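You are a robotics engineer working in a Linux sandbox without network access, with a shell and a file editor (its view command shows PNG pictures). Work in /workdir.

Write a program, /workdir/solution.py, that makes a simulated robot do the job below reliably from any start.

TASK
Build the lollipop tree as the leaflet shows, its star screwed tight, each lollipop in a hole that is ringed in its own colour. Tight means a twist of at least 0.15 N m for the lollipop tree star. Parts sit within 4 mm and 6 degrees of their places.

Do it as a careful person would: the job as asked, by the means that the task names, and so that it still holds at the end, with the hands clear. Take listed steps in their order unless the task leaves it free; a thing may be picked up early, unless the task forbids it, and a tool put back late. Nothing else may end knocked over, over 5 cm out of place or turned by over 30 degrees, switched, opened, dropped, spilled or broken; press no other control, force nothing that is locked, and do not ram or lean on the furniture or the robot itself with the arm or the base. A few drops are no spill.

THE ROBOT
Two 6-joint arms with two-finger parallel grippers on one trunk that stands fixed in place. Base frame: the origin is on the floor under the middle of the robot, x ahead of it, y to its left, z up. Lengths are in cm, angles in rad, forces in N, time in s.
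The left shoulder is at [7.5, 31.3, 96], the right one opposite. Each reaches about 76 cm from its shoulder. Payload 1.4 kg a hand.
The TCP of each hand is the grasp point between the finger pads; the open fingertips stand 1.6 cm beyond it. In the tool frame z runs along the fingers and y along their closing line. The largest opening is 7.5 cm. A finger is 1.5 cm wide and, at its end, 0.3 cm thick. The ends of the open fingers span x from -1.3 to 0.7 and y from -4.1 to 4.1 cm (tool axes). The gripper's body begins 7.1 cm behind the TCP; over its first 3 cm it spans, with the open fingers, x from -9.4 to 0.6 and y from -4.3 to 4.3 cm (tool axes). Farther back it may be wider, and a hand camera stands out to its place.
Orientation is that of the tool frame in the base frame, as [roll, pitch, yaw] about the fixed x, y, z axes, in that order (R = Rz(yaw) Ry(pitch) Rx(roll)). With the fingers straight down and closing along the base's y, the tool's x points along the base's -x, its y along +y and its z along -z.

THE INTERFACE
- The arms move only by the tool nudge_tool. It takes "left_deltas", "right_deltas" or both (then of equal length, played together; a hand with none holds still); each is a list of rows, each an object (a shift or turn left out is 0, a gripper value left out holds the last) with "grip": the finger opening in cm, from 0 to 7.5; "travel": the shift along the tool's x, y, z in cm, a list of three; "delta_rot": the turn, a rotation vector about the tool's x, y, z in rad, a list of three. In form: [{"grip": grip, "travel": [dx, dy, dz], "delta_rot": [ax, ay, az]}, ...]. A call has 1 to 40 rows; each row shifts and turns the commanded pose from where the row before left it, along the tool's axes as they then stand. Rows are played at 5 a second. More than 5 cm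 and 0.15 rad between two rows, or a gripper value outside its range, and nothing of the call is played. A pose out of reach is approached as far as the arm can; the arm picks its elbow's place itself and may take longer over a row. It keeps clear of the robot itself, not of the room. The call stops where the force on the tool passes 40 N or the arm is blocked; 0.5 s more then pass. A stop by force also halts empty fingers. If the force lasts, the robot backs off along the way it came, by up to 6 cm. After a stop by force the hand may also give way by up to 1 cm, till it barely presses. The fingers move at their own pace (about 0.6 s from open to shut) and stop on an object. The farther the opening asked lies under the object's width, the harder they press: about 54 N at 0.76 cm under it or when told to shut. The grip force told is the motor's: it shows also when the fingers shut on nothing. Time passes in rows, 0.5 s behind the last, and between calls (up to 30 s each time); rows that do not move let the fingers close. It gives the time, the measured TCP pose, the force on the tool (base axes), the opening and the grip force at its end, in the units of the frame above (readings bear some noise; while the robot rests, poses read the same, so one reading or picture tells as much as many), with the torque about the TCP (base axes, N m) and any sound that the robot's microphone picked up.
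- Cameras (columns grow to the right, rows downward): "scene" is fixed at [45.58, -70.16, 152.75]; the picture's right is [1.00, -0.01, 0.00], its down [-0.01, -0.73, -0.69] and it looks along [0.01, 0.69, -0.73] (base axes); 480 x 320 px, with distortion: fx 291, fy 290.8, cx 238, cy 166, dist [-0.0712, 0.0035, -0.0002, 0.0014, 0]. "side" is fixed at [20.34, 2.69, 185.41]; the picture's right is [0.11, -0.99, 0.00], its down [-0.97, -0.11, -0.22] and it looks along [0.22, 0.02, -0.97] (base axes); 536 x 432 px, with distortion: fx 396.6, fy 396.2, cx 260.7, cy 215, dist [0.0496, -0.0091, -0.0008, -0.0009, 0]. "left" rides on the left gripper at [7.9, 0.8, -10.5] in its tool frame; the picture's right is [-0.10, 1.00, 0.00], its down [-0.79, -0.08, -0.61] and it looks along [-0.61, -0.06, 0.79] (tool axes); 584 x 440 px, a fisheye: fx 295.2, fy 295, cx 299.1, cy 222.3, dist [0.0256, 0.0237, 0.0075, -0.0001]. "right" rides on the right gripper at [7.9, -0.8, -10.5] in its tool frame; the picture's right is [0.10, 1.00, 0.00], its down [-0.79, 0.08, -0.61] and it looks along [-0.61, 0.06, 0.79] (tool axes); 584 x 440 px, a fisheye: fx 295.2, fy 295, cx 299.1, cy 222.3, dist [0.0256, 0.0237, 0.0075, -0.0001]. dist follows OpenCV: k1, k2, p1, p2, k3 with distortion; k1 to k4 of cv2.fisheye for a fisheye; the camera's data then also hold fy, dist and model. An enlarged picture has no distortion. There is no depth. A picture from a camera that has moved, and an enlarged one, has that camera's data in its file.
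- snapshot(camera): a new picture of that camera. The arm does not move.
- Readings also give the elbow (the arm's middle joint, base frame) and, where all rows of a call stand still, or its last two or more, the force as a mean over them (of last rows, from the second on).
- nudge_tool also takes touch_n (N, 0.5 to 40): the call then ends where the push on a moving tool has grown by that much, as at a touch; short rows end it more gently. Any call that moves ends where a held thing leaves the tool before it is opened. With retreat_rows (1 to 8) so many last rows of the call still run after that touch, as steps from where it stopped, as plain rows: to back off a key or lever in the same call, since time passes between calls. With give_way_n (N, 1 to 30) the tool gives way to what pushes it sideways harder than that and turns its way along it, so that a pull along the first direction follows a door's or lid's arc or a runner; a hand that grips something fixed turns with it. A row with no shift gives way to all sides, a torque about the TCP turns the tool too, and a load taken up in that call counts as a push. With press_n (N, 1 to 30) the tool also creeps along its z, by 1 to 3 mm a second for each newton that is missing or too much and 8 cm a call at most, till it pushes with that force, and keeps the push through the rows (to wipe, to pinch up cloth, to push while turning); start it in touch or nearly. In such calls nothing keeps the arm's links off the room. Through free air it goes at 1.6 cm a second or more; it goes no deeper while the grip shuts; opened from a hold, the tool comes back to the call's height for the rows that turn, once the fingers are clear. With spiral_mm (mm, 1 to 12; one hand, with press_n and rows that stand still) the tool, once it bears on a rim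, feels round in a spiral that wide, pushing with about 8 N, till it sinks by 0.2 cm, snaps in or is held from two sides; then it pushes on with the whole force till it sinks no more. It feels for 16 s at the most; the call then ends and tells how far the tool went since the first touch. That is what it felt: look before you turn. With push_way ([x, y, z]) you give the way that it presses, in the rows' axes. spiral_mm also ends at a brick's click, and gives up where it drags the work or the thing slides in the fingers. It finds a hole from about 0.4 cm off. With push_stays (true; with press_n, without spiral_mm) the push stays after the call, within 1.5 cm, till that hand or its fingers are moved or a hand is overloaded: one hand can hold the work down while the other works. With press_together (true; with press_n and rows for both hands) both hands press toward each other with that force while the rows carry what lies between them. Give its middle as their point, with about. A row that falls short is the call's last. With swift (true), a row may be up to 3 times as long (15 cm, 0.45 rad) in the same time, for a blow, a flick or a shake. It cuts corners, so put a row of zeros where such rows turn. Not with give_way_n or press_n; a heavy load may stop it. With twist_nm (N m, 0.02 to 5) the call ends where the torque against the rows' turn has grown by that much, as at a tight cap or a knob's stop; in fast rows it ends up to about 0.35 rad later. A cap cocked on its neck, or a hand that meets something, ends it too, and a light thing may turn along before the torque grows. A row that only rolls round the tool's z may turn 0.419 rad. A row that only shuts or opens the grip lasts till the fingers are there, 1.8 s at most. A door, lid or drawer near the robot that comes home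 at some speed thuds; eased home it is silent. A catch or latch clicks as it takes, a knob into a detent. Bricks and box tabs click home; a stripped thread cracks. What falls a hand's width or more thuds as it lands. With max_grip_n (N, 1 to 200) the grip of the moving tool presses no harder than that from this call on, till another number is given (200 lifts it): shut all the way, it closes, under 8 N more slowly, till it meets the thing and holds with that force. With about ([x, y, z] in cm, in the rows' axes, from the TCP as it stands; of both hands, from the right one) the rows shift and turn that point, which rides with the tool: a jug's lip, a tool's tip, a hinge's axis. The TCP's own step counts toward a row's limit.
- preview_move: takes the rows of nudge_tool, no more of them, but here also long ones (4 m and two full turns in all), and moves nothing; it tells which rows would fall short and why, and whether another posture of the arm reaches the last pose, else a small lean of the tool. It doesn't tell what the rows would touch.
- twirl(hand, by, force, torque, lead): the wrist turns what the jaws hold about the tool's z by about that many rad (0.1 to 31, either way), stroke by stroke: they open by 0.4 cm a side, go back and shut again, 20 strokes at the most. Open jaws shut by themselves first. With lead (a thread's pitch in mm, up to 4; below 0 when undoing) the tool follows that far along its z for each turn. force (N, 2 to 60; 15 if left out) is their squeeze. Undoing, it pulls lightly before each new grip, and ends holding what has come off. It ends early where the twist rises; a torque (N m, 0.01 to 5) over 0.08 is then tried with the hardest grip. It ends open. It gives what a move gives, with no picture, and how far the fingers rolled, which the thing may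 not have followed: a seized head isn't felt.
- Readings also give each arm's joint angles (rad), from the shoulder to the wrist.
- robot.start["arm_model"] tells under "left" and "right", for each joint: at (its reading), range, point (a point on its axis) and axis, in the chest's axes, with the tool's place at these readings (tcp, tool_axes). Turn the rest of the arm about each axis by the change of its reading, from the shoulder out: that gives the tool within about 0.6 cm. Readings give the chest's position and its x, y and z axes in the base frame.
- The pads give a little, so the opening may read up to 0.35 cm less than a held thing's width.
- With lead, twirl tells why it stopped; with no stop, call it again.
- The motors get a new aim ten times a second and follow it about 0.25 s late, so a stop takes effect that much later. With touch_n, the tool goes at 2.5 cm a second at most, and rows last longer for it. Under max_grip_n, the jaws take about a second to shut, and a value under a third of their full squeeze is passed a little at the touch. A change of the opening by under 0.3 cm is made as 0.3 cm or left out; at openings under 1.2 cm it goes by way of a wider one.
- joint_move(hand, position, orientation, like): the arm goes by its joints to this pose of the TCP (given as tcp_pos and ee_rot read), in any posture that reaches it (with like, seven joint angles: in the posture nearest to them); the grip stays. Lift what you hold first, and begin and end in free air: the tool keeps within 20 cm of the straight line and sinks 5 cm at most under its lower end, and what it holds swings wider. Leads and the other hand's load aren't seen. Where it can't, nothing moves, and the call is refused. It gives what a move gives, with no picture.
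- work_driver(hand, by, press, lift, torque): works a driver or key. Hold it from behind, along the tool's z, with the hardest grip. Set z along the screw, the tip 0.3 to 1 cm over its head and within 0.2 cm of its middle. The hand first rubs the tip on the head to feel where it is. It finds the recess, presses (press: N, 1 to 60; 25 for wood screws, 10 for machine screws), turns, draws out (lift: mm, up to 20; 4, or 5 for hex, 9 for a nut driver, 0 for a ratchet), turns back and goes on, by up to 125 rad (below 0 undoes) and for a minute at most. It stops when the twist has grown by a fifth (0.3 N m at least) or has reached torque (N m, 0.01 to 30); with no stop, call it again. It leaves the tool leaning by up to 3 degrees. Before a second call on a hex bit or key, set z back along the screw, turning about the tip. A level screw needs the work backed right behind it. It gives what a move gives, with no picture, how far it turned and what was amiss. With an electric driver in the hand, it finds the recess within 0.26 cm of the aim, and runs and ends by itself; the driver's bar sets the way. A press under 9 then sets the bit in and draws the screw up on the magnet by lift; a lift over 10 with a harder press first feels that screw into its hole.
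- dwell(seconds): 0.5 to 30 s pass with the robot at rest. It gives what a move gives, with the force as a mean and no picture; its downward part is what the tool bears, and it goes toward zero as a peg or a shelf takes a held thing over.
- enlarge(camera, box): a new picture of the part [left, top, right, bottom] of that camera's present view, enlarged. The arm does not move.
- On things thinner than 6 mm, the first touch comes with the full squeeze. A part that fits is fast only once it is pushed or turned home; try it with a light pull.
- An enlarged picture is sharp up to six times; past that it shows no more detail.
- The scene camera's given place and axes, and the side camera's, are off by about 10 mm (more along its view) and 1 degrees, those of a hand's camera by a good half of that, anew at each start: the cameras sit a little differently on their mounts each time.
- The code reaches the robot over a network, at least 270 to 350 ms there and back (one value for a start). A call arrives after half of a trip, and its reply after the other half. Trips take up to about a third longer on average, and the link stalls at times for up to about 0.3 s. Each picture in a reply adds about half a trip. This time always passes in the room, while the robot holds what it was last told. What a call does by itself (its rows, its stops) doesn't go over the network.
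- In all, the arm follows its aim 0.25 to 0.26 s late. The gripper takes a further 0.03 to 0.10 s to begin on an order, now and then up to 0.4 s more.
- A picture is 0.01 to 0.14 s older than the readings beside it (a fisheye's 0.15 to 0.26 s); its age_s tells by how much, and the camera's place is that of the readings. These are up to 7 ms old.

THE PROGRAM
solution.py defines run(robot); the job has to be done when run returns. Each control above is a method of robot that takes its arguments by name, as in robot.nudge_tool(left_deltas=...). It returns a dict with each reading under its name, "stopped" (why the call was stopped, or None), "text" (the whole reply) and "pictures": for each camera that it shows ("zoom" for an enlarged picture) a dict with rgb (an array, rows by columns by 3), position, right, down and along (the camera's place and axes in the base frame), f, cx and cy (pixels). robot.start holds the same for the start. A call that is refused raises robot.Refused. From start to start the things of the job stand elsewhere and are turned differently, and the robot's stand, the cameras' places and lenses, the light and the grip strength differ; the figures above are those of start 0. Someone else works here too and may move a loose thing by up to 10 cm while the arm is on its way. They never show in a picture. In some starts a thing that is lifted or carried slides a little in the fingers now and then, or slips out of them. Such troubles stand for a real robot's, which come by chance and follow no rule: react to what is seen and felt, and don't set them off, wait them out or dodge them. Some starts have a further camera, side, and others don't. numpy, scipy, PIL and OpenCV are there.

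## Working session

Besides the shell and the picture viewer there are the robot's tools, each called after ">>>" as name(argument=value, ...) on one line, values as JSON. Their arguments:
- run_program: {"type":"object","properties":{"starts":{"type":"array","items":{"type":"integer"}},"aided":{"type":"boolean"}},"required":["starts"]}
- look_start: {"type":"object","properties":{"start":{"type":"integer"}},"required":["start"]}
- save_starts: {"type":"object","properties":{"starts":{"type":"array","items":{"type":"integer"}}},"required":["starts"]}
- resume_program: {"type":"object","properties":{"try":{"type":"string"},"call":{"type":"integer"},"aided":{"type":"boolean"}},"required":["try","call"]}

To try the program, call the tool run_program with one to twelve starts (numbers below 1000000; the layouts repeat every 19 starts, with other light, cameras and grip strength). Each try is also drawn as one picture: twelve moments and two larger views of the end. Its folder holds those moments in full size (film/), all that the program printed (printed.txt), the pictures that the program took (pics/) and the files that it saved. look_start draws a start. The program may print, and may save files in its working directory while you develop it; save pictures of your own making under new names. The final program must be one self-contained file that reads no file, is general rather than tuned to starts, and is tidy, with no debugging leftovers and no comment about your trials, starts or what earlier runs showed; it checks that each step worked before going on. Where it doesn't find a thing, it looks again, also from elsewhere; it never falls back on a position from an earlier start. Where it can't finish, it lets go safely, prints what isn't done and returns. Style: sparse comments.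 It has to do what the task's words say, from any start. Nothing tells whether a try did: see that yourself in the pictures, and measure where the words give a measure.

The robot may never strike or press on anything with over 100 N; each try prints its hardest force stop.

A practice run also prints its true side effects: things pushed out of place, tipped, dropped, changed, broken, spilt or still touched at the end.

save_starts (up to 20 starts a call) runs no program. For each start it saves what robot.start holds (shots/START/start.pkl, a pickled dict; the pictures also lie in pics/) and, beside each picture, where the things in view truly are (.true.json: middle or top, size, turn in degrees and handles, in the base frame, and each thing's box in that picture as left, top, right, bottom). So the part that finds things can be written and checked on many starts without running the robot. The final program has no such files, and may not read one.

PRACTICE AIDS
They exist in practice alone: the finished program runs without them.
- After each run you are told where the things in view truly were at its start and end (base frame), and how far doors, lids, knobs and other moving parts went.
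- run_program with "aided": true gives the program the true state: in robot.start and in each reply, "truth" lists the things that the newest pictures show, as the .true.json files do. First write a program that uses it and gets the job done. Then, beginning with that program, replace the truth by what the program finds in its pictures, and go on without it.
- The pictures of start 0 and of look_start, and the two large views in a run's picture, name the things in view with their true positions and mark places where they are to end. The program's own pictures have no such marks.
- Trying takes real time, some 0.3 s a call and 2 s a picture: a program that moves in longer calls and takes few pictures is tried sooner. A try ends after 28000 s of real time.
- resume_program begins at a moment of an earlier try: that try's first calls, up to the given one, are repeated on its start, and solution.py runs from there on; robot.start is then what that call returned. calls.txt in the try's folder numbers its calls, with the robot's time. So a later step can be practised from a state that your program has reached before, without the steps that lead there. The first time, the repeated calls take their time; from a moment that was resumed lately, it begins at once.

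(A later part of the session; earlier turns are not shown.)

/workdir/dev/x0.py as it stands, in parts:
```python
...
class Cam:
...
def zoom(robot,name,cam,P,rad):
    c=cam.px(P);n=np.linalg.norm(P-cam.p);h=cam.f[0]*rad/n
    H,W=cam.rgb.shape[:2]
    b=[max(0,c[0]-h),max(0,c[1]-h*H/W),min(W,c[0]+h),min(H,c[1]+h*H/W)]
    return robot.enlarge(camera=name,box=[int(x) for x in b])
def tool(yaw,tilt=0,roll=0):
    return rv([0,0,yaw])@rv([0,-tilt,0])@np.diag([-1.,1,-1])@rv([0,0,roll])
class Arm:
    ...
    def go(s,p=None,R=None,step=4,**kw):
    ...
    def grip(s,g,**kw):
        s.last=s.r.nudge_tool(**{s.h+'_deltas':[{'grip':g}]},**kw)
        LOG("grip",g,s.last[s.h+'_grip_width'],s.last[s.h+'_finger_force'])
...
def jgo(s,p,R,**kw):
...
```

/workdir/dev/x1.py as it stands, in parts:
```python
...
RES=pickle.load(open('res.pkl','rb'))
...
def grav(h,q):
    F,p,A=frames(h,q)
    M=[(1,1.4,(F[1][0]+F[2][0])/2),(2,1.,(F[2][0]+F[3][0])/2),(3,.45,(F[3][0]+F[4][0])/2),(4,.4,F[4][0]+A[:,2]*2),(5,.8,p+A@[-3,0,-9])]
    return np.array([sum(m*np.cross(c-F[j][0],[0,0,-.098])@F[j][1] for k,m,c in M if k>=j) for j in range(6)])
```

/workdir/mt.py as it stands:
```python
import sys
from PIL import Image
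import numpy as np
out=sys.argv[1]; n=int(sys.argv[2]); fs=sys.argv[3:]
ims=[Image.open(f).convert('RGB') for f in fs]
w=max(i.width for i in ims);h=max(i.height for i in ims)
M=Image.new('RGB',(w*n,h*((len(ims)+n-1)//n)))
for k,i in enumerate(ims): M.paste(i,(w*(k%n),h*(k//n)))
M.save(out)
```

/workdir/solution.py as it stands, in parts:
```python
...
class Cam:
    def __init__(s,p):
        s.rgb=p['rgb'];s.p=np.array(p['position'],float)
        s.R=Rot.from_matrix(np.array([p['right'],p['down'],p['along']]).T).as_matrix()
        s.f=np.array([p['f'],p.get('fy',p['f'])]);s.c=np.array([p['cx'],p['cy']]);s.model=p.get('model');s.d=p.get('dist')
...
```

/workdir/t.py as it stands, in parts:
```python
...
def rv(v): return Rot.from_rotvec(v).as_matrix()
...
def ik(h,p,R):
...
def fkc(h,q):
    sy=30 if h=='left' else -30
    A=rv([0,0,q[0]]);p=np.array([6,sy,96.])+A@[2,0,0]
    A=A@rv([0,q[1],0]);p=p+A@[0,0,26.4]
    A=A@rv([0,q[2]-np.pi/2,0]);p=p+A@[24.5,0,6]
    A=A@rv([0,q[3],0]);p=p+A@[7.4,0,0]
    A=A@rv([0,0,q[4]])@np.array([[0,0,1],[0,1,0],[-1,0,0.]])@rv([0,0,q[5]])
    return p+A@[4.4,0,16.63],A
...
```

View /workdir/a.png

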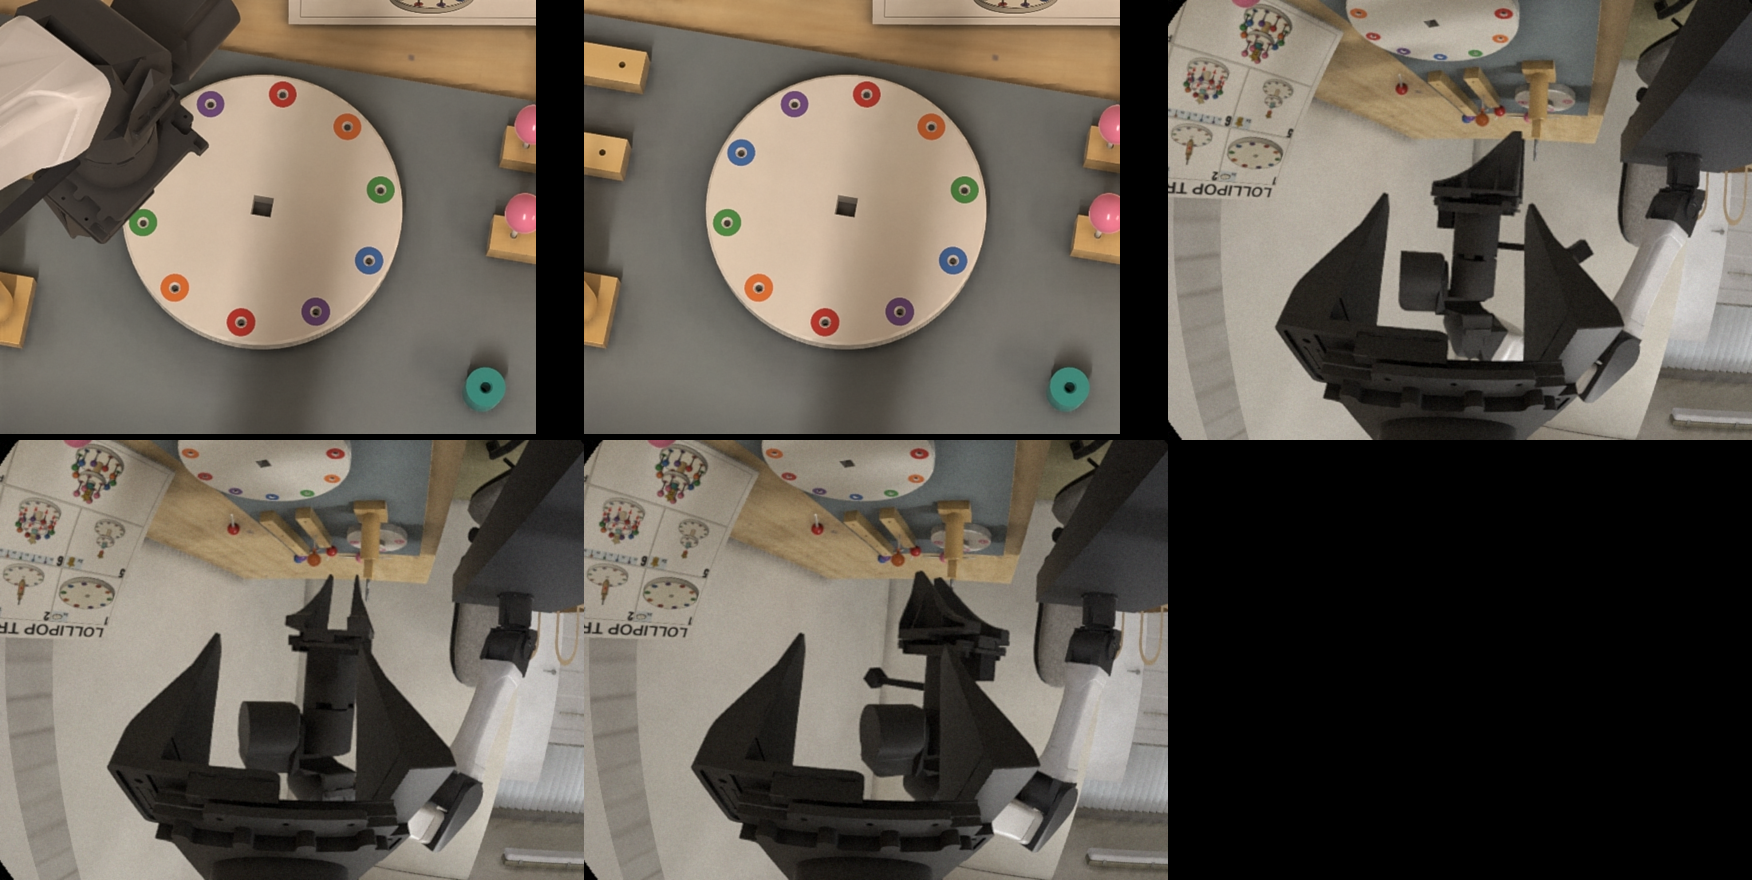

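```bash
cd /workdir; cat dev/x0.py > solution.py; cat >> solution.py <<'E'
def run(robot):
    L=Arm(robot,'left');R=Arm(robot,'right')
    side=Cam(robot.start['pictures']['side']);scene=Cam(robot.start['pictures']['scene'])
    L.grip(0)
    R.jgo([22,-40,101],tool(0))
    L.jgo([38,8,95],tool(-.5));L.go([42,6,84]);L.go([42,6,82],step=.5)
    r=L.go([42,6,76],step=.5,touch_n=6);print('base top',r['left_tcp_pos'],r['left_ft_force'])
    for i in range(4):
        r=L.go(L.p-[0,0,.2]);print(L.p,r['left_tcp_pos'],r['left_ft_force'])
    L.go([42,6,84]);L.go([38,14.5,84],tool(-.5));L.go([38,14.5,80],step=1)
    r=L.go([38,14.5,74],step=.5,touch_n=6);print('mat',r['left_tcp_pos'],r['left_ft_force'])
    L.go(L.p+[0,0,.8])
    for i in range(8):
        r=L.go(L.p+[.3,-.7,0],step=.5);print(L.p,r['left_tcp_pos'],r['left_ft_force'],r['stopped'])
        if r['stopped'] or np.linalg.norm(r['left_ft_force'])>22: break
    L.go(L.p+[-1,2,0]);L.go(L.p+[0,0,17])
    L.jgo([30,35,100],tool(0))
    zoom(robot,'side',side,np.array([43,2,76.5]),20)
    L.grip(3)
    R.jgo([32,-14,97],tool(1.2,.7))
    for yaw in(0,-1.57):
        L.jgo([32,12,93],tool(yaw));c=Cam(robot.snapshot(camera='right')['pictures']['right']);R.grip(7.5)
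        zoom(robot,'right',c,np.array([32,12,98.]),14)
    L.jgo([40,10,100],tool(0,1.5));zoom(robot,'side',side,np.array([32,10,100.]),18);zoom(robot,'scene',scene,np.array([32,10,100.]),18)
E
```

```text
(no output)
```

>>> run_program(starts=[16])

```text
start 16: the program ran to its end; ended at 59 s after 40 calls; force stops 0; side effects: none; picture: runs/008_start16/film.png
truly, at the start (base frame, cm): lollipop tree trunk middle [33.0, 20.0, 83.0], turned -90.0 degrees; lollipop tree upper tier middle [33.2, 31.4, 76.4], turned -38.0 degrees; lollipop tree bead middle [33.0, -16.0, 76.2], turned -90.0 degrees; red ball lollipop middle [45.7, 42.0, 76.2], turned -23.0 degrees; orange ball lollipop middle [51.6, -22.4, 79.3], turned -90.0 degrees; green ball lollipop middle [42.3, -37.0, 76.2], turned 88.0 degrees; blue ball lollipop middle [53.4, 45.7, 75.3], turned 127.0 degrees; purple ball lollipop middle [51.6, -28.4, 79.3], turned -90.0 degrees; red ball lollipop middle [60.6, 21.8, 75.3], turned -29.0 degrees; orange ball lollipop middle [44.4, 26.4, 79.3], turned -90.0 degrees; green ball lollipop middle [42.4, -41.3, 76.2], turned -145.0 degrees; blue ball lollipop middle [40.0, 46.2, 75.3], turned -90.0 degrees; purple ball lollipop middle [50.6, 40.8, 76.2], turned 127.0 degrees; pink ball lollipop middle [44.6, -16.5, 79.3], turned -90.0 degrees; pink ball lollipop middle [35.2, 43.7, 76.2], turned 91.0 degrees; pink ball lollipop middle [51.4, -16.4, 79.3], turned -90.0 degrees
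truly, at the end (base frame, cm): lollipop tree trunk middle [33.0, 20.0, 83.0], turned -90.0 degrees; lollipop tree upper tier middle [33.2, 31.4, 76.4], turned -39.0 degrees; lollipop tree bead middle [33.0, -16.0, 76.2], turned -90.0 degrees; red ball lollipop middle [45.7, 42.0, 76.2], turned -23.0 degrees; orange ball lollipop middle [51.6, -22.4, 79.3], turned -90.0 degrees; green ball lollipop middle [42.3, -37.0, 76.2], turned 88.0 degrees; blue ball lollipop middle [53.4, 45.7, 75.3], turned 127.0 degrees; purple ball lollipop middle [51.6, -28.4, 79.3], turned -90.0 degrees; red ball lollipop middle [60.6, 21.8, 75.3], turned -29.0 degrees; orange ball lollipop middle [44.4, 26.4, 79.3], turned -90.0 degrees; green ball lollipop middle [42.4, -41.3, 76.2], turned -145.0 degrees; blue ball lollipop middle [40.0, 46.2, 75.3], turned -90.0 degrees; purple ball lollipop middle [50.6, 40.8, 76.2], turned 127.0 degrees; pink ball lollipop middle [44.6, -16.5, 79.3], turned -90.0 degrees; pink ball lollipop middle [35.2, 43.7, 76.2], turned 91.0 degrees; pink ball lollipop middle [51.4, -16.4, 79.3], turned -90.0 degrees
base top [42.02, 5.78, 78.9] [7.6, -4.4, -1.1]
[42.02  5.78 78.7 ] [42.06, 5.94, 78.86] [-0.3, 0.4, 1.2]
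[42.02  5.78 78.5 ] [42.06, 5.9, 78.84] [-1.9, -0.1, 2.6]
[42.02  5.78 78.3 ] [42.04, 5.89, 78.84] [0.0, -0.7, 1.5]
[42.02  5.78 78.1 ] [42.06, 5.92, 78.82] [-1.5, 1.0, 3.6]
mat [38.05, 14.77, 76.57] [0.3, -0.9, 0.9]
[38.35 14.07 77.37] [38.47, 14.11, 77.38] [-3.5, 2.3, 0.9] None
[38.65 13.37 77.37] [38.74, 13.48, 77.36] [-4.0, 1.9, 1.1] None
[38.95 12.67 77.37] [38.99, 12.88, 77.4] [-1.8, 1.7, 0.6] None
[39.25 11.97 77.37] [38.97, 12.8, 77.45] [-2.7, 3.1, 0.6] None
[39.55 11.27 77.37] [38.97, 12.72, 77.46] [-2.7, 4.0, 1.7] None
[39.85 10.57 77.37] [38.97, 12.68, 77.52] [-3.6, 6.5, 1.3] None
[40.15  9.87 77.37] [38.97, 12.51, 77.57] [-3.9, 7.6, 2.2] None
[40.45  9.17 77.37] [38.95, 12.38, 77.66] [-3.4, 7.4, 2.5] None
```

```bash
cd /workdir; rm a.png; python3 mt.py a.png 3 $(ls runs/008*/pics/*zoom.png)
```

```text
(no output)
```

View /workdir/a.png

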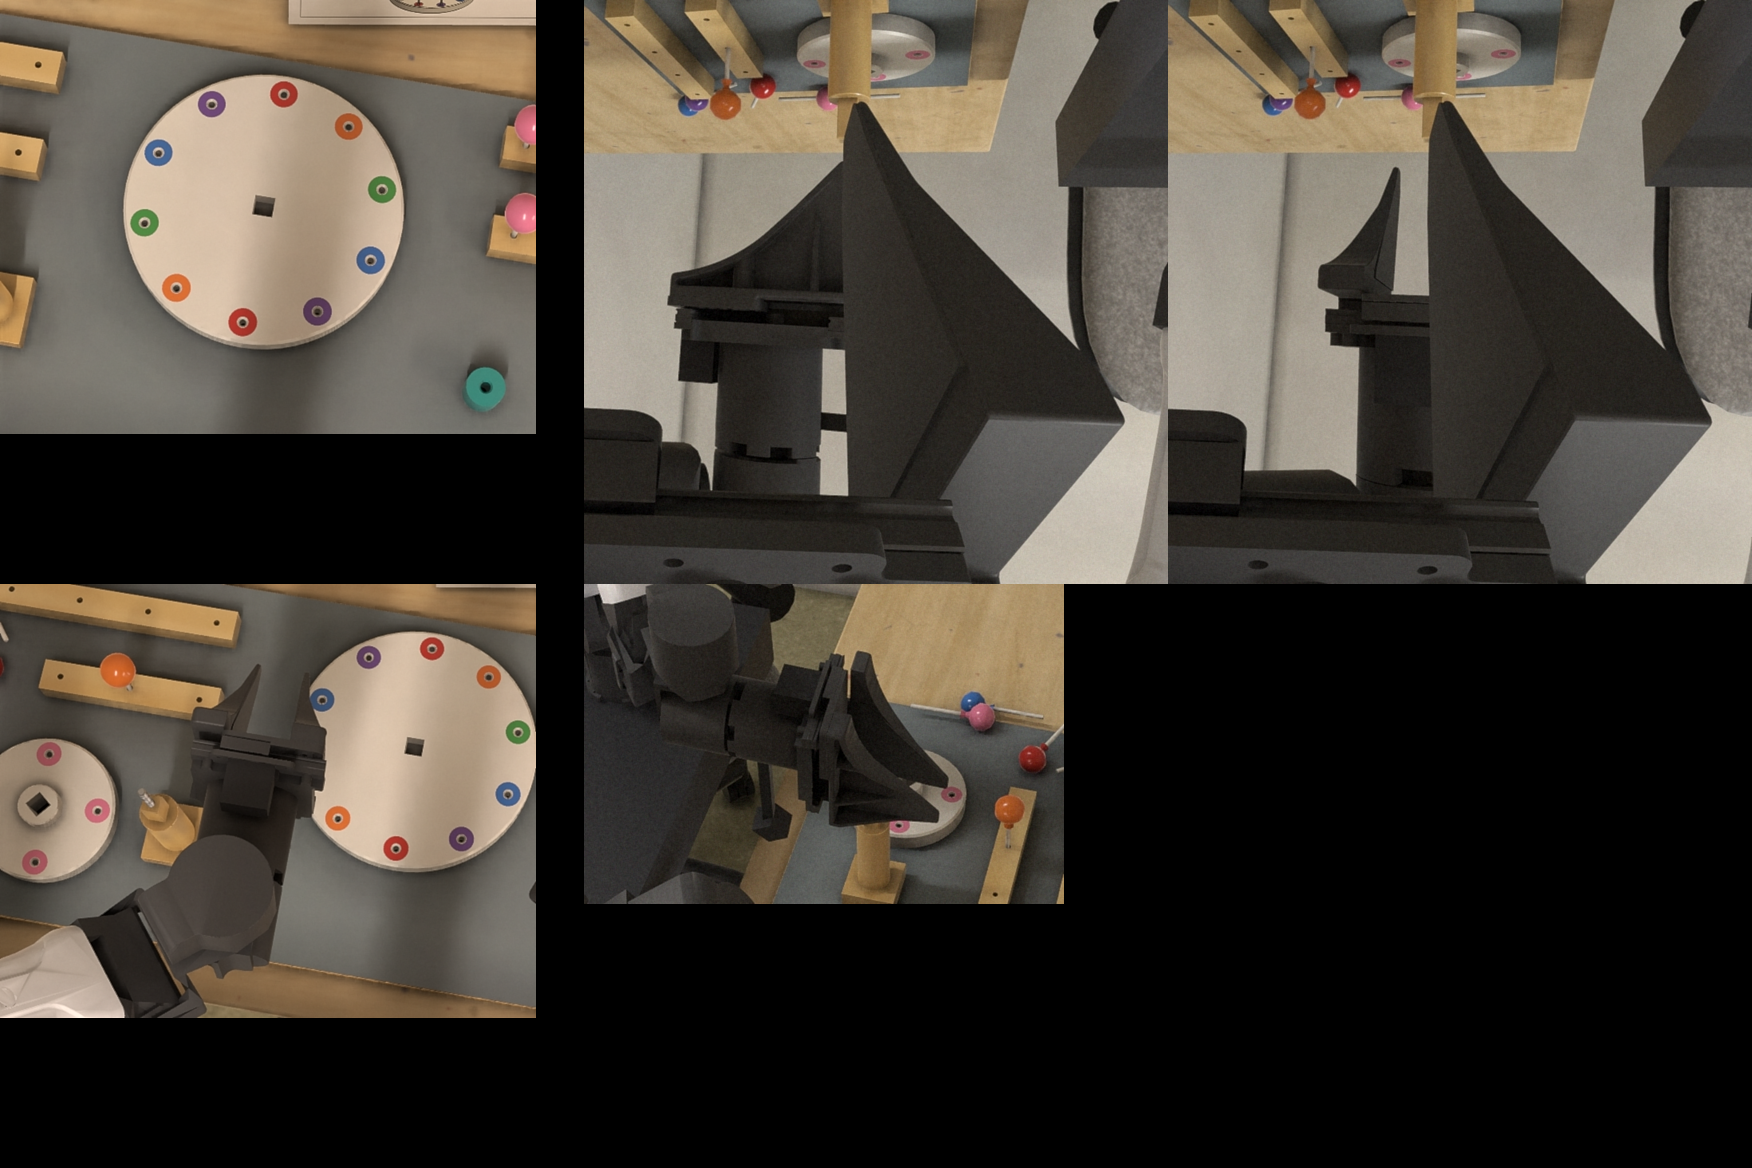

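```bash
cd /workdir
cat dev/x1.py > t.py; cat >> t.py <<'E'
S=[]
for run,B in(('16',[43,2,77.2]),('17',[43,7,77.2])):
  for h in('left','right'):
    V=[]
    for o in RES[run]:
        if o[0]!=h or len(o[3])<6: continue
        p=np.array(o[1][h+'_tcp_pos']);R=Rot.from_euler('xyz',o[1][h+'_ee_rot']).as_matrix();c=o[2]
        q=ik(h,p,R);a=o[3]*np.pi/5;W=np.c_[np.cos(a),np.sin(a),0*a]
        def res(x):
            k=(9*W+B-c['p']-x[:3])@rv(x[3:])@c['R'];return (k[:,:2]/k[:,2:]*c['f']+c['c']-o[4]).ravel()
        f=least_squares(res,np.zeros(6),loss='soft_l1',f_scale=.3)
        if f.fun.std()>.3: continue
        V.append((q,R.T@(c['p']-p),R.T@c['R'],W,(o[4]-c['c'])/c['f'],grav(h,q)))
    S.append((h,np.array(B),V))
for name,use in(('off+cam',''),('focal','f'),('focal+pp','fp'),('grav','fpg'),('+backlash','fpgb'),('+geom','fpgbm'),('gbm','gbm')):
    u=lambda c:float(c in use)
    def res(x,show=False):
        out=[];g=x[:22];
        for n,(h,B,V) in enumerate(S):
            y=x[22+18*n:40+18*n];Q=np.array([v[0] for v in V]);dirn=np.sign(np.diff(np.vstack([Q[:1]*0,Q]),axis=0));E=[]
            for i,(q,tc,Rc,W,uv,T) in enumerate(V):
                dq=y[:6]+u('g')*g[:6]*T+u('b')*(g[6:12]*np.where(np.abs(T)>.1,np.sign(T),0)+g[16:22]*np.where(np.abs(T)>.1,0,dirn[i]))
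                p,R=fkc(h,q+dq);p=p+u('m')*y[12:15]
                P=p+R@(tc+y[6:9]);RR=R@rv(y[9:12])@Rc
                k=(B+g[12:15]+W*(9+g[15])-P)@RR
                E.append(((k[:,:2]/k[:,2:]*(1+u('f')*y[15])+u('p')*y[16:18]-uv)*k[:,2:]).ravel()/.03)
            out.append(np.concatenate(E))
            if show: print('   ',h,np.degrees(y[:6]),y[6:9],np.degrees(y[9:12]),y[12:15],y[15:]*100,'sd mm %.2f'%(np.std(out[-1])*.3))
        return np.r_[np.concatenate(out),x/pr]
    pr=np.r_[[.01]*6,[.01]*6,[1,1,.1,.5],[.01]*6,np.tile(np.r_[[.04]*6,[.8]*3,[.01]*3,[.3]*3,[.02]*3],4)]
    f=least_squares(res,np.zeros(len(pr)),x_scale=pr,max_nfev=6);x=f.x
    print(name,round(f.cost),np.degrees(x[:6]),np.degrees(x[6:12]),np.degrees(x[16:22]),x[12:16]);res(x,True)
E
python3 t.py
```

```text
off+cam 1925 [0. 0. 0. 0. 0. 0.] [0. 0. 0. 0. 0. 0.] [-0.  0. -0. -0. -0. -0.] [ 0.44 -0.01 -0.26 -0.1 ]
    left [-0.74 -0.23  0.48 -0.23  2.14  3.05] [-0.11 -0.51  0.51] [-0.35  0.05  0.14] [-0. -0.  0.] [-0. -0.  0.] sd mm 0.59
    right [ 0.15 -0.07  1.09 -0.97 -1.33  0.71] [ 1.32  0.3  -1.27] [-0.14 -0.02 -0.21] [ 0.  0. -0.] [-0. -0. -0.] sd mm 0.53
    left [-0.18  0.21  0.69 -1.08  0.75 -2.43] [ 1.14  0.36 -2.26] [ 0.28  0.09 -0.78] [-0.  0. -0.] [ 0. -0.  0.] sd mm 0.51
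    right [-0.72  0.09  1.19 -0.37  0.46 -1.97] [-0.1   0.18 -1.1 ] [ 0.44 -0.08 -0.25] [0. 0. 0.] [0. 0. 0.] sd mm 0.54
focal 1871 [0. 0. 0. 0. 0. 0.] [0. 0. 0. 0. 0. 0.] [ 0. -0. -0.  0. -0. -0.] [ 0.44 -0.   -0.25 -0.1 ]
    left [-0.73 -0.25  0.48 -0.22  2.14  3.06] [-0.13 -0.5   0.59] [-0.32 -0.03  0.14] [-0.  0. -0.] [-0.39  0.   -0.  ] sd mm 0.58
    right [ 0.15 -0.14  1.14 -1.   -1.33  0.7 ] [ 1.42  0.29 -1.52] [-0.14  0.12 -0.2 ] [ 0. -0.  0.] [ 0.96 -0.    0.  ] sd mm 0.52
    left [-0.17  0.2   0.68 -1.06  0.76 -2.41] [ 1.11  0.36 -2.14] [ 0.31 -0.   -0.78] [ 0. -0. -0.] [-0.47 -0.    0.  ] sd mm 0.51
    right [-0.72  0.04  1.23 -0.39  0.47 -1.98] [-0.01  0.17 -1.31] [ 0.44  0.03 -0.24] [-0.  0.  0.] [0.83 0.   0.  ] sd mm 0.53
focal+pp 1823 [0. 0. 0. 0. 0. 0.] [0. 0. 0. 0. 0. 0.] [ 0. -0. -0.  0. -0.  0.] [ 0.46 -0.03 -0.28 -0.1 ]
    left [-0.74 -0.21  0.48 -0.27  2.14  2.99] [-0.34 -0.5   1.14] [-0.39  0.59  0.18] [0. 0. 0.] [-1.48  0.03 -1.52] sd mm 0.57
    right [ 0.11 -0.11  1.15 -1.03 -1.32  0.61] [ 1.5   0.28 -1.67] [-0.27 -0.05 -0.2 ] [ 0.  0. -0.] [1.3  0.22 0.39] sd mm 0.52
    left [-0.19  0.23  0.7  -1.11  0.76 -2.51] [ 1.01  0.37 -1.89] [ 0.2   0.25 -0.74] [-0. -0.  0.] [-0.95  0.17 -0.62] sd mm 0.49
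    right [-0.75  0.08  1.23 -0.4   0.47 -2.09] [ 0.11  0.16 -1.54] [ 0.27 -0.23 -0.23] [-0.  0. -0.] [1.37 0.26 0.6 ] sd mm 0.53
grav 1787 [ 0.    0.01 -0.18  0.24 -0.2   0.55] [-0. -0.  0.  0. -0.  0.] [ 0.  0.  0. -0.  0. -0.] [ 0.46  0.   -0.25 -0.11]
    left [-0.71 -0.24  1.62 -0.5   2.14  3.01] [-0.36 -0.49  1.07] [-0.39  0.57  0.2 ] [-0. -0. -0.] [-1.45  0.02 -1.49] sd mm 0.56
    right [ 0.14 -0.18  2.29 -1.27 -1.32  0.6 ] [ 1.44  0.31 -1.67] [-0.23  0.03 -0.14] [0. 0. 0.] [1.23 0.17 0.29] sd mm 0.50
    left [-0.16  0.22  1.81 -1.33  0.76 -2.46] [ 0.99  0.37 -1.95] [ 0.21  0.23 -0.76] [-0.  0. -0.] [-0.92  0.16 -0.6 ] sd mm 0.51
    right [-0.73 -0.03  2.43 -0.7   0.48 -2.15] [ 0.07  0.2  -1.58] [ 0.33 -0.17 -0.13] [0. 0. 0.] [1.43 0.21 0.58] sd mm 0.52
+backlash 1403 [ 0.    0.   -0.1   0.2   0.18  0.05] [ 0.    0.02  0.26 -0.07 -0.01  0.  ] [-0.06  0.    0.    0.1  -0.01  0.01] [ 0.47 -0.02 -0.26 -0.14]
    left [-0.74 -0.09  0.64 -0.24  2.15  2.94] [-0.25 -0.43  0.99] [-0.21  0.28  0.25] [-0.  0. -0.] [-0.92 -0.09 -0.87] sd mm 0.49
    right [ 0.11 -0.08  1.39 -1.03 -1.29  0.29] [ 1.32  0.33 -1.35] [-0.29  0.19  0.14] [-0.  0. -0.] [ 0.82  0.16 -0.09] sd mm 0.45
    left [-0.17  0.4   0.74 -0.99  0.74 -2.47] [ 1.11  0.42 -2.02] [ 0.39  0.03 -0.72] [-0. -0.  0.] [-0.34 -0.05 -0.14] sd mm 0.42
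    right [-0.77  0.08  1.47 -0.4   0.52 -2.41] [-0.    0.19 -1.32] [ 0.25 -0.11  0.09] [-0.  0. -0.] [1.17 0.15 0.36] sd mm 0.49
+geom 871 [ 0.    0.04 -0.18  0.26  0.15 -0.1 ] [-0.   -0.16  0.42 -0.06  0.01 -0.  ] [-0.05  0.   -0.    0.05 -0.   -0.01] [ 0.2   0.09  0.03 -0.17]
    left [-0.29 -0.56  1.12  0.35  2.14  3.25] [-0.01 -0.32  0.33] [ 0.01 -0.4   0.31] [ 0.06 -0.58 -0.12] [-0.2  -0.15  0.14] sd mm 0.35
    right [ 0.1  -0.53  2.37 -1.32 -1.3   0.34] [ 1.29  0.34 -1.44] [-0.23  0.09  0.11] [-0.05  0.31  0.28] [0.76 0.08 0.03] sd mm 0.42
    left [-0.09 -0.81  1.21 -0.82  0.75 -2.92] [ 0.77  0.42 -1.73] [ 0.23  0.56 -0.18] [-0.39  0.11 -0.27] [-0.64 -0.06 -0.48] sd mm 0.25
    right [-0.28 -0.6   1.98  0.07  0.48 -1.78] [ 0.01  0.21 -1.52] [ 0.47 -0.21 -0.05] [ 0.37  0.16 -0.19] [ 1.18 -0.07  0.29] sd mm 0.42
gbm 915 [ 0.    0.05 -0.14  0.21  0.13 -0.2 ] [ 0.   -0.18  0.37 -0.06  0.    0.  ] [-0.05 -0.    0.    0.02 -0.   -0.01] [ 0.17  0.07  0.06 -0.18]
    left [-0.31 -0.64  0.95  0.42  2.13  3.19] [-0.02 -0.33  0.29] [-0.09 -0.28  0.32] [ 0.06 -0.61 -0.16] [ 0. -0. -0.] sd mm 0.35
    right [ 0.09 -0.59  2.15 -1.2  -1.31  0.36] [ 1.19  0.34 -1.27] [-0.2   0.    0.11] [-0.06  0.34  0.23] [ 0.  0. -0.] sd mm 0.43
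    left [-0.09 -0.92  1.03 -0.72  0.75 -2.92] [ 0.84  0.42 -2.01] [ 0.19  0.42 -0.2 ] [-0.38  0.06 -0.34] [ 0. -0. -0.] sd mm 0.26
    right [-0.3  -0.68  1.76  0.21  0.47 -1.8 ] [-0.15  0.22 -1.21] [ 0.43 -0.21 -0.05] [ 0.36  0.21 -0.25] [0. 0. 0.] sd mm 0.43
```

```bash
cd /workdir
cat > dev/p1.py <<'E'
"""Builds the lollipop tree with two arms, guided by the hand cameras. Lengths are in cm."""
import itertools

import cv2
import numpy as np
from scipy import ndimage
from scipy.optimize import least_squares
from scipy.spatial.transform import Rotation

PI = np.pi
X, Y, Z = np.eye(3)


class Trouble(Exception):
    """A step did not work."""


# ---------------------------------------------------------------- geometry

def norm(v):
    return np.linalg.norm(v, axis=-1)


def unit(v):
    return np.asarray(v, float) / (norm(v)[..., None] + 1e-12)


def pose(p=(0, 0, 0), R=np.eye(3)):
    p = np.asarray(p, float)
    T = np.zeros(np.broadcast_shapes(p.shape[:-1], R.shape[:-2]) + (4, 4))
    T[..., :3, :3], T[..., :3, 3], T[..., 3, 3] = R, p, 1
    return T


def turn(axis, angle=1.0):
    v = np.asarray(angle, float)[..., None] * axis
    return pose(R=Rotation.from_rotvec(v.reshape(-1, 3)).as_matrix().reshape(v.shape[:-1] + (3, 3)))


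def rotvec(T):
    return Rotation.from_matrix(T[..., :3, :3]).as_rotvec()


def twist(x):
    return pose(x[:3]) @ turn(x[3:6])


def inv(T):
    R = np.swapaxes(T[..., :3, :3], -1, -2)
    return pose(-(R @ T[..., :3, 3:])[..., 0], R)


def at(T):
    return T[..., :3, 3]


def axis(T, k=2):
    return T[..., :3, k]


def carry(T, points):
    return np.asarray(points, float) @ np.swapaxes(T[..., :3, :3], -1, -2) + at(T)[..., None, :]


def frame(p, z, x=(0.9, 0.31, 0.17)):
    z = unit(z)
    y = unit(np.cross(z, x))
    return pose(p, np.stack(np.broadcast_arrays(np.cross(y, z), y, z), -1))


def angle(a, b):
    return np.arccos(np.clip(np.sum(unit(a) * unit(b), -1), -1, 1))


def wrap(a, period=2 * PI):
    return (a + period / 2) % period - period / 2


def grid(*values):
    return [g.ravel() for g in np.meshgrid(*values, indexing='ij')]


def circle(n, radius=1.0, z=0.0, start=0.0):
    a = start + np.arange(n) * 2 * PI / n
    return np.c_[radius * np.cos(a), radius * np.sin(a), np.full(n, z)]


def tube(radius, z0, z1, n=32):
    return np.r_[circle(n, radius, z0), circle(n, radius, z1)]


def brick(xs, ys, zs):
    return np.array(list(itertools.product(xs, ys, zs)), float)


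def beads(a, b, r0, r1, n):
    """A row of n spheres (x, y, z, radius) from a to b."""
    return np.linspace([*a, r0], [*b, r1], n)


# ---------------------------------------------------------------- kinematics

UPPER, FORE, WRIST, HAND = 26.4, (24.5, 0, 6.0), 7.4, (4.4, 0, 16.63)
LOW = np.array([-2.0, -1.53, 0.04, -1.535, -1.535, -2.059])
HIGH = np.array([2.0, 2.05, 3.05, 1.535, 1.535, 2.059])


def links(q):
    """Frames of upper arm, forearm, wrist, wrist yoke and tool, seen from the shoulder."""
    q = np.moveaxis(q, -1, 0)
    upper = turn(Z, q[0]) @ pose(2 * X) @ turn(Y, q[1])
    fore = upper @ pose(UPPER * Z) @ turn(Y, q[2] - PI / 2)
    wrist = fore @ pose(FORE) @ turn(Y, q[3])
    yoke = wrist @ pose(WRIST * X) @ turn(Z, q[4]) @ turn(Y, PI / 2)
    return upper, fore, wrist, yoke, yoke @ turn(Z, q[5]) @ pose(HAND)


def solve(T):
    """Joint angles for tool poses seen from the shoulder; nan out of reach."""
    w = at(T @ pose(-np.array(HAND)))
    q0 = np.arctan2(w[..., 1], w[..., 0])
    Q = turn(Z, -q0) @ T
    z = axis(Q)
    q4, pitch = np.arcsin(np.clip(z[..., 1], -1, 1)), np.arctan2(-z[..., 2], z[..., 0])
    M = inv(turn(Y, pitch) @ turn(Z, q4) @ turn(Y, PI / 2)) @ Q
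    r, h = norm(w[..., :2]) - 2 - WRIST * np.cos(pitch), w[..., 2] + WRIST * np.sin(pitch)
    d = np.hypot(r, h)
    c = (UPPER ** 2 + d ** 2 - np.dot(FORE, FORE)) / (2 * UPPER * d)
    q1 = np.arctan2(r, h) - np.arccos(np.where(np.abs(c) < 1, c, np.nan))
    slope = np.arctan2(UPPER * np.cos(q1) - h, r - UPPER * np.sin(q1)) + np.arctan2(FORE[2], FORE[0])
    return np.stack([q0, q1, slope - q1 + PI / 2, pitch - slope, q4, np.arctan2(M[..., 1, 0], M[..., 0, 0])], -1)


def leeway(q):
    return np.nan_to_num(np.minimum(q - LOW, HIGH - q), nan=-1).min(-1)


# ---------------------------------------------------------------- pictures

def camera_pose(picture):
    R = np.array([picture['right'], picture['down'], picture['along']], float).T
    return pose(picture['position'], Rotation.from_matrix(R).as_matrix())


class View:
    """A hand camera's picture with the joint angles it was taken at."""

    def __init__(self, arm, picture):
        self.arm, self.width, self.rgb = arm, arm.width, picture['rgb']
        self.f = np.array([picture['f'], picture.get('fy', picture['f'])])
        self.c = np.array([picture['cx'], picture['cy']])
        self.k = picture['dist'] if picture.get('model') == 'fisheye' else None
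        self.q = arm.read_joints(camera_pose(picture) @ inv(arm.mount))
        self.cache = {}
        self.place()

    def place(self):
        self.tool = self.arm.fk(self.q)
        self.T = self.tool @ self.arm.eye

    def bend(self, t):
        return t * np.polyval([*self.k[::-1], 1], t * t)

    def pixel(self, c):
        if self.k is None:
            return c[..., :2] / np.maximum(c[..., 2:], 1e-3) * self.f + self.c
        r = norm(c[..., :2]) + 1e-9
        return c[..., :2] * (self.bend(np.arctan2(r, c[..., 2])) / r)[..., None] * self.f + self.c

    def project(self, points):
        return self.pixel((np.asarray(points, float) - at(self.T)) @ self.T[:3, :3])

    def sight(self, px):
        xy = (np.asarray(px, float) - self.c) / self.f
        if self.k is None:
            return unit(np.concatenate([xy, np.ones_like(xy[..., :1])], -1))
        table = np.linspace(0, 1.6, 800)
        t = np.interp(norm(xy), self.bend(table), table)[..., None]
        return np.concatenate([unit(xy) * np.sin(t), np.cos(t)], -1)

    def ray(self, px):
        return self.sight(px) @ self.T[:3, :3].T

    def on_level(self, px, z):
        d = self.ray(px)
        return at(self.T) + d * ((z - self.T[2, 3]) / np.minimum(d[..., 2:], -1e-3))

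    def sample(self, image, px, outside=0.0):
        px = np.asarray(px, np.float32)
        flat = px.reshape(-1, 2)
        padded = np.resize(flat, (-(-len(flat) // 1024), 1024, 2))
        out = cv2.remap(image, padded, None, cv2.INTER_LINEAR, borderValue=(outside,) * 4)
        return out.reshape((-1,) + image.shape[2:])[:len(flat)].reshape(px.shape[:-1] + image.shape[2:])

    def kept(self, key, make):
        if key not in self.cache:
            self.cache[key] = np.asarray(make(), np.float32)
        return self.cache[key]

    @property
    def smooth(self):
        return self.kept('smooth', lambda: cv2.GaussianBlur(self.rgb.astype(np.float32), (0, 0), 0.7) + 2)

    @property
    def tone(self):
        """Red-blue and green-magenta log chroma and log brightness, relative to the base's white."""
        mix = np.array([[1, 0, -1], [-0.5, 1, -0.5], [1 / 3, 1 / 3, 1 / 3]]).T
        return self.kept('tone', lambda: np.log(self.smooth / self.arm.white) @ mix)
E
cat > dev/p3.py <<'E'


# ---------------------------------------------------------------- arms

class Arm:
    def __init__(self, robot, name):
        self.robot, self.name = robot, name
        start = robot.start
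        model = start['arm_model'][name]
        self.shoulder = np.array([*model['point'][0][:2], model['point'][1][2]]) + start['chest position']
        self.side = np.sign(self.shoulder[1])
        self.error = np.zeros(15)
        self.white = np.full(3, 190.0)
        self.read(start)
        self.aim = self.q
        self.mount = inv(self.reading) @ camera_pose(start['pictures'][name])
        self.lens = View(self, start['pictures'][name])
        self.load = None

    def read(self, reply):
        self.reading = pose(reply[self.name + '_tcp_pos'], Rotation.from_euler('xyz', reply[self.name + '_ee_rot']).as_matrix())
        self.q = self.read_joints(self.reading)
        self.width = reply[self.name + '_grip_width']
        self.force = np.array(reply[self.name + '_ft_force'])
        self.torque = np.array(reply[self.name + '_torque'])
        self.stopped = reply['stopped']

    def read_joints(self, T):
        return solve(pose(-self.shoulder) @ T)

    def links(self, q):
        root = pose(self.shoulder + self.error[12:])
        return [root @ link for link in links(q + self.error[:6])]

    def fk(self, q):
        return self.links(q)[-1]

    def ik(self, T):
        return solve(pose(-self.shoulder - self.error[12:]) @ T) - self.error[:6]

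    @property
    def T(self):
        return self.fk(self.q)

    @property
    def eye(self):
        return self.mount @ twist(self.error[6:12])

    def rows(self, path, pace):
        """Rows that lead the commanded pose along a path of joint angles."""
        path = np.vstack([self.aim, path])
        fine = np.vstack([np.linspace(a, b, 24, endpoint=False) for a, b in zip(path, path[1:])] + [path[-1]])
        T = links(fine)[-1]
        step = inv(T[:-1]) @ T[1:]
        cost = np.max([norm(at(step)) / 4.5, norm(rotvec(step)) / 0.135, np.abs(np.diff(fine, axis=0)).max(1) / 0.2], 0)
        cost = np.r_[0, np.cumsum(cost + 1e-9)] / pace
        marks = np.linspace(0, cost[-1], int(cost[-1]) + 2)
        q = np.stack([np.interp(marks, cost, joint) for joint in fine.T], 1)
        T = links(q)[-1]
        return q[1:], [{'travel': at(s).tolist(), 'delta_rot': rotvec(s).tolist()} for s in inv(T[:-1]) @ T[1:]]

    def play(self, path, pace=1.0, **options):
        """Follows the path; False if the robot stopped on the way."""
        q, rows = self.rows(path, pace)
        for k in range(0, len(rows), 40):
            self.read(self.robot.nudge_tool(**{self.name + '_deltas': rows[k:k + 40]}, **options))
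            self.aim = self.q if self.stopped else q[k:k + 40][-1]
            if self.stopped:
                LOG('   stop', self.name, self.stopped[:110], at(self.T), self.force)  #D
                return False
        return True

    def grip(self, width, force=200):
        self.read(self.robot.nudge_tool(**{self.name + '_deltas': [{'grip': float(width)}]}, max_grip_n=force))
        return self.width

    def snapshot(self):
        return View(self, self.robot.snapshot(camera=self.name)['pictures'][self.name])

    def zoom(self, points, margin=1.0):
        """An enlarged picture that holds the points with a margin around them."""
        c = carry(inv(self.T @ self.eye), np.reshape(points, (-1, 3)))
        px = self.lens.pixel(c)
        size = np.array(self.lens.rgb.shape[1::-1])
        half = np.clip(np.ptp(px, axis=0).max() / 2 + margin * self.lens.f[0] / norm(c).min(), 45, size[1] / 2 - 1)
        middle = np.clip((px.min(0) + px.max(0)) / 2, half, size - half)
        box = np.r_[middle - half, middle + half].astype(int).tolist()
        return View(self, self.robot.enlarge(camera=self.name, box=box)['pictures']['zoom'])
E
cat > dev/dbg.py <<'E'
import pickle, time, os
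np.set_printoptions(precision=2, suppress=True, linewidth=170)
CALLS = [0]
def LOG(*a):
    a = [round(float(x), 2) if isinstance(x, (float, np.floating)) else x for x in a]
    if os.environ.get('OFF'): print(*a)
    else:
        with open('log.txt', 'a') as f: print(CALLS[0], *a, file=f)
def slim(v):
    import copy
    v = copy.copy(v); v.cache = {}; return v
def SAVE(name, obj):
    import cloud
E
cat > dev/dbg.py <<'E'
import pickle, time, os, io, types
np.set_printoptions(precision=2, suppress=True, linewidth=170)
CALLS = [0]
OFF = os.environ.get('OFF')
def LOG(*a):
    a = [round(float(x), 2) if isinstance(x, (float, np.floating)) else x for x in a]
    if OFF: print(*a)
    else:
        with open('log.txt', 'a') as f: print(CALLS[0], *a, file=f)
_G = globals()
class _P(pickle.Pickler):
    def persistent_id(self, o):
        if type(o).__name__ in ('Robot', 'Spy'): return 'robot'
        if isinstance(o, type) and _G.get(o.__name__) is o and o.__module__ == __name__: return 'class:' + o.__name__
        if isinstance(o, dict) and 'smooth' in o: return 'cache'
class _U(pickle.Unpickler):
    robot = None
    def persistent_load(self, k):
        return self.robot if k == 'robot' else {} if k == 'cache' else _G[k[6:]]
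def SAVE(name, obj):
    if OFF: return
    with open(name + '.pkl', 'wb') as f: _P(f).dump(obj)
def LOAD(path, robot=None):
    u = _U(open(path, 'rb')); u.robot = robot
    return u.load()
class Spy:
    def __init__(self, robot):
        self.r = robot; self.start = robot.start; self.Refused = robot.Refused; self.truth = robot.start.get('truth'); self.clock = 0
    def __getattr__(self, name):
        def call(**kw):
            CALLS[0] += 1
            r = getattr(self.r, name)(**kw)
            if r.get('truth'): self.truth = r['truth']
            self.clock = r.get('clock', self.clock); self.last = r
            for k in r:
                if 'sound' in k or 'heard' in k: LOG('   SOUND', k, r[k])
            return r
        return call
E
cat > build.sh <<'E'
#!/bin/bash
# build.sh [extra files] -> solution.py (debug build) and lib.py
cd /workdir; cat dev/p1.py dev/dbg.py dev/p[2-9]*.py > lib.py; cat lib.py "$@" > solution.py
E
chmod +x build.sh
cat > dev/e1.py <<'E'
def run(robot):
    robot=Spy(robot);rng=np.random.default_rng(1)
    A=[Arm(robot,h) for h in('left','right')]
    tr=robot.truth
    pk=[t['centre'] for t in tr if t['tilt']<5 and t['centre'][1]<0 and 'ball' in t['name']]
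    bx={0:48,1:43,2:53,3:48,4:48,5:43,6:38,7:48,8:38,9:43,10:38,11:43,13:48,14:48,15:48,16:43,17:43,18:43}
    import json,glob
    s=int(os.getcwd().split('start')[-1])%19 if 'start' in os.getcwd() else None
    LOG(os.getcwd(),s)
    B=np.array([bx[s],{2:-3}.get(s,7 if s in(1,3,5,6,7,14,17,18) else 2),77.2])
    home=lambda a:np.array([a.side*.3,-.3,2.1,1.2,0,0])
    for a in A: a.play([home(a)])
    V=[]
    for a in A:
        V.append(('tips',a.zoom(carry(a.T,[[0,-4,1.6],[0,4,1.6]]),1.)))
        a.grip(0)
        for tag,P,n,dist in(('cal',B,9,(24,40)),('far',B+[2,a.side*36,-1],5,(26,36))):
            N=6000
            d=unit(np.c_[rng.uniform(-1,.3,N),rng.uniform(-1,1,N),np.ones(N)]);c=P+d*rng.uniform(*dist,N)[:,None]
            T=frame(c,-d)@turn(Z,rng.uniform(-PI,PI,N))@turn(X,-.35)@inv(a.eye)
            q=a.ik(T);H=carry(T,[[0,0,1.6],[-9.4,4.3,-6],[-9.4,-4.3,-6],[8,0,-9]])
            good=(leeway(q)>.08)&(H[...,2].min(1)>94.5)&(H[...,0].max(1)<B[0]+9)&(at(T)[:,0]>20)&(at(T)[:,1]*a.side>-8)&(H[...,1].min(1)>B[1]-50)
            q=q[good];d=d[good];F=np.c_[q*[2,1,1,1,1,.6]] if tag=='cal' else d
            pick=[np.argmax(d[:,2])]
            while len(pick)<n: pick.append(np.argmax(norm(F[:,None]-F[pick]).min(1)))
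            q=list(q[pick])
            while q:
                k=np.argmin(np.abs(np.array(q)-a.q).max(1));g=q.pop(k)
                mid=(g+a.q)/2
                if a.fk(mid)[2,3]<96: mid[1]-=.12;mid[2]-=.05
                a.play([mid,g]);V.append((tag,a.snapshot()))
        a.play([home(a)]);a.grip(7.5)
    SAVE('V',(A,V,tr,B))
E
./build.sh dev/e1.py; cat > t.py <<'E'
import os;os.environ['OFF']='1'
exec(open('lib.py').read())
class R: start=pickle.load(open('shots/0/start.pkl','rb'))
a=Arm(R,'left');print(a.q,at(a.T),a.mount,at(a.fk(np.array([.3,-.3,2.1,1.2,0,0]))))
q,rows=a.rows([np.array([.3,-.3,2.1,1.2,0,0])],1);print(len(rows),rows[0])
SAVE('x',a)
E
python3 t.py
```

```text
[0.73 0.07 1.69 1.38 0.01 0.73] [23.24 49.42 99.78] [[ -0.1   -0.79  -0.61   7.95]
 [  1.    -0.08  -0.06   0.72]
 [ -0.    -0.61   0.79 -10.48]
 [  0.     0.     0.     1.  ]] [23.62 35.43 97.1 ]
4 {'travel': [-0.6847563835851567, -3.7027160364797105, 0.3242595029629678], 'delta_rot': [-0.016484331469630513, -0.030389635209361786, -0.07512560148028383]}
```

>>> run_program(starts=[0], aided=true)

```text
start 0: the program ran to its end; ended at 117 s after 66 calls; force stops 0; side effects: none; picture: runs/009_start0/film.png
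truly, at the start (base frame, cm): lollipop tree trunk middle [42.8, 32.2, 76.4], turned 150.0 degrees; lollipop tree upper tier middle [34.3, 33.2, 76.4], turned 86.0 degrees; lollipop tree bead middle [38.0, -16.0, 76.2], turned -90.0 degrees; red ball lollipop middle [63.5, 37.2, 74.9], turned -156.0 degrees; orange ball lollipop middle [56.6, -22.4, 79.3], turned -90.0 degrees; green ball lollipop middle [49.4, -28.6, 79.3], turned -90.0 degrees; blue ball lollipop middle [59.6, 40.2, 76.2], turned -177.0 degrees; purple ball lollipop middle [50.2, -39.2, 76.2], turned -132.0 degrees; red ball lollipop middle [62.1, 28.8, 75.4], turned -58.0 degrees; orange ball lollipop middle [37.2, 43.0, 76.2], turned 106.0 degrees; green ball lollipop middle [43.1, -38.3, 76.2], turned -127.0 degrees; blue ball lollipop middle [53.5, 26.2, 76.2], turned -160.0 degrees; purple ball lollipop middle [44.5, 45.8, 76.2], turned 45.0 degrees; pink ball lollipop middle [49.6, -16.5, 79.3], turned -90.0 degrees; pink ball lollipop middle [54.8, 44.8, 75.3], turned 132.0 degrees; pink ball lollipop middle [56.4, -16.4, 79.3], turned -90.0 degrees
truly, at the end (base frame, cm): lollipop tree trunk middle [42.8, 32.2, 76.4], turned 150.0 degrees; lollipop tree upper tier middle [34.3, 33.2, 76.4], turned 86.0 degrees; lollipop tree bead middle [38.0, -16.0, 76.2], turned -90.0 degrees; red ball lollipop middle [63.5, 37.2, 74.9], turned -156.0 degrees; orange ball lollipop middle [56.6, -22.4, 79.3], turned -90.0 degrees; green ball lollipop middle [49.4, -28.6, 79.3], turned -90.0 degrees; blue ball lollipop middle [59.6, 40.2, 76.2], turned -177.0 degrees; purple ball lollipop middle [50.2, -39.2, 76.2], turned -132.0 degrees; red ball lollipop middle [62.1, 28.8, 75.4], turned -58.0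 degrees; orange ball lollipop middle [37.2, 43.0, 76.2], turned 106.0 degrees; green ball lollipop middle [43.1, -38.3, 76.2], turned -127.0 degrees; blue ball lollipop middle [53.5, 26.2, 76.2], turned -160.0 degrees; purple ball lollipop middle [44.5, 45.8, 76.2], turned 45.0 degrees; pink ball lollipop middle [49.6, -16.5, 79.3], turned -90.0 degrees; pink ball lollipop middle [54.8, 44.8, 75.3], turned 132.0 degrees; pink ball lollipop middle [56.4, -16.4, 79.3], turned -90.0 degrees
```

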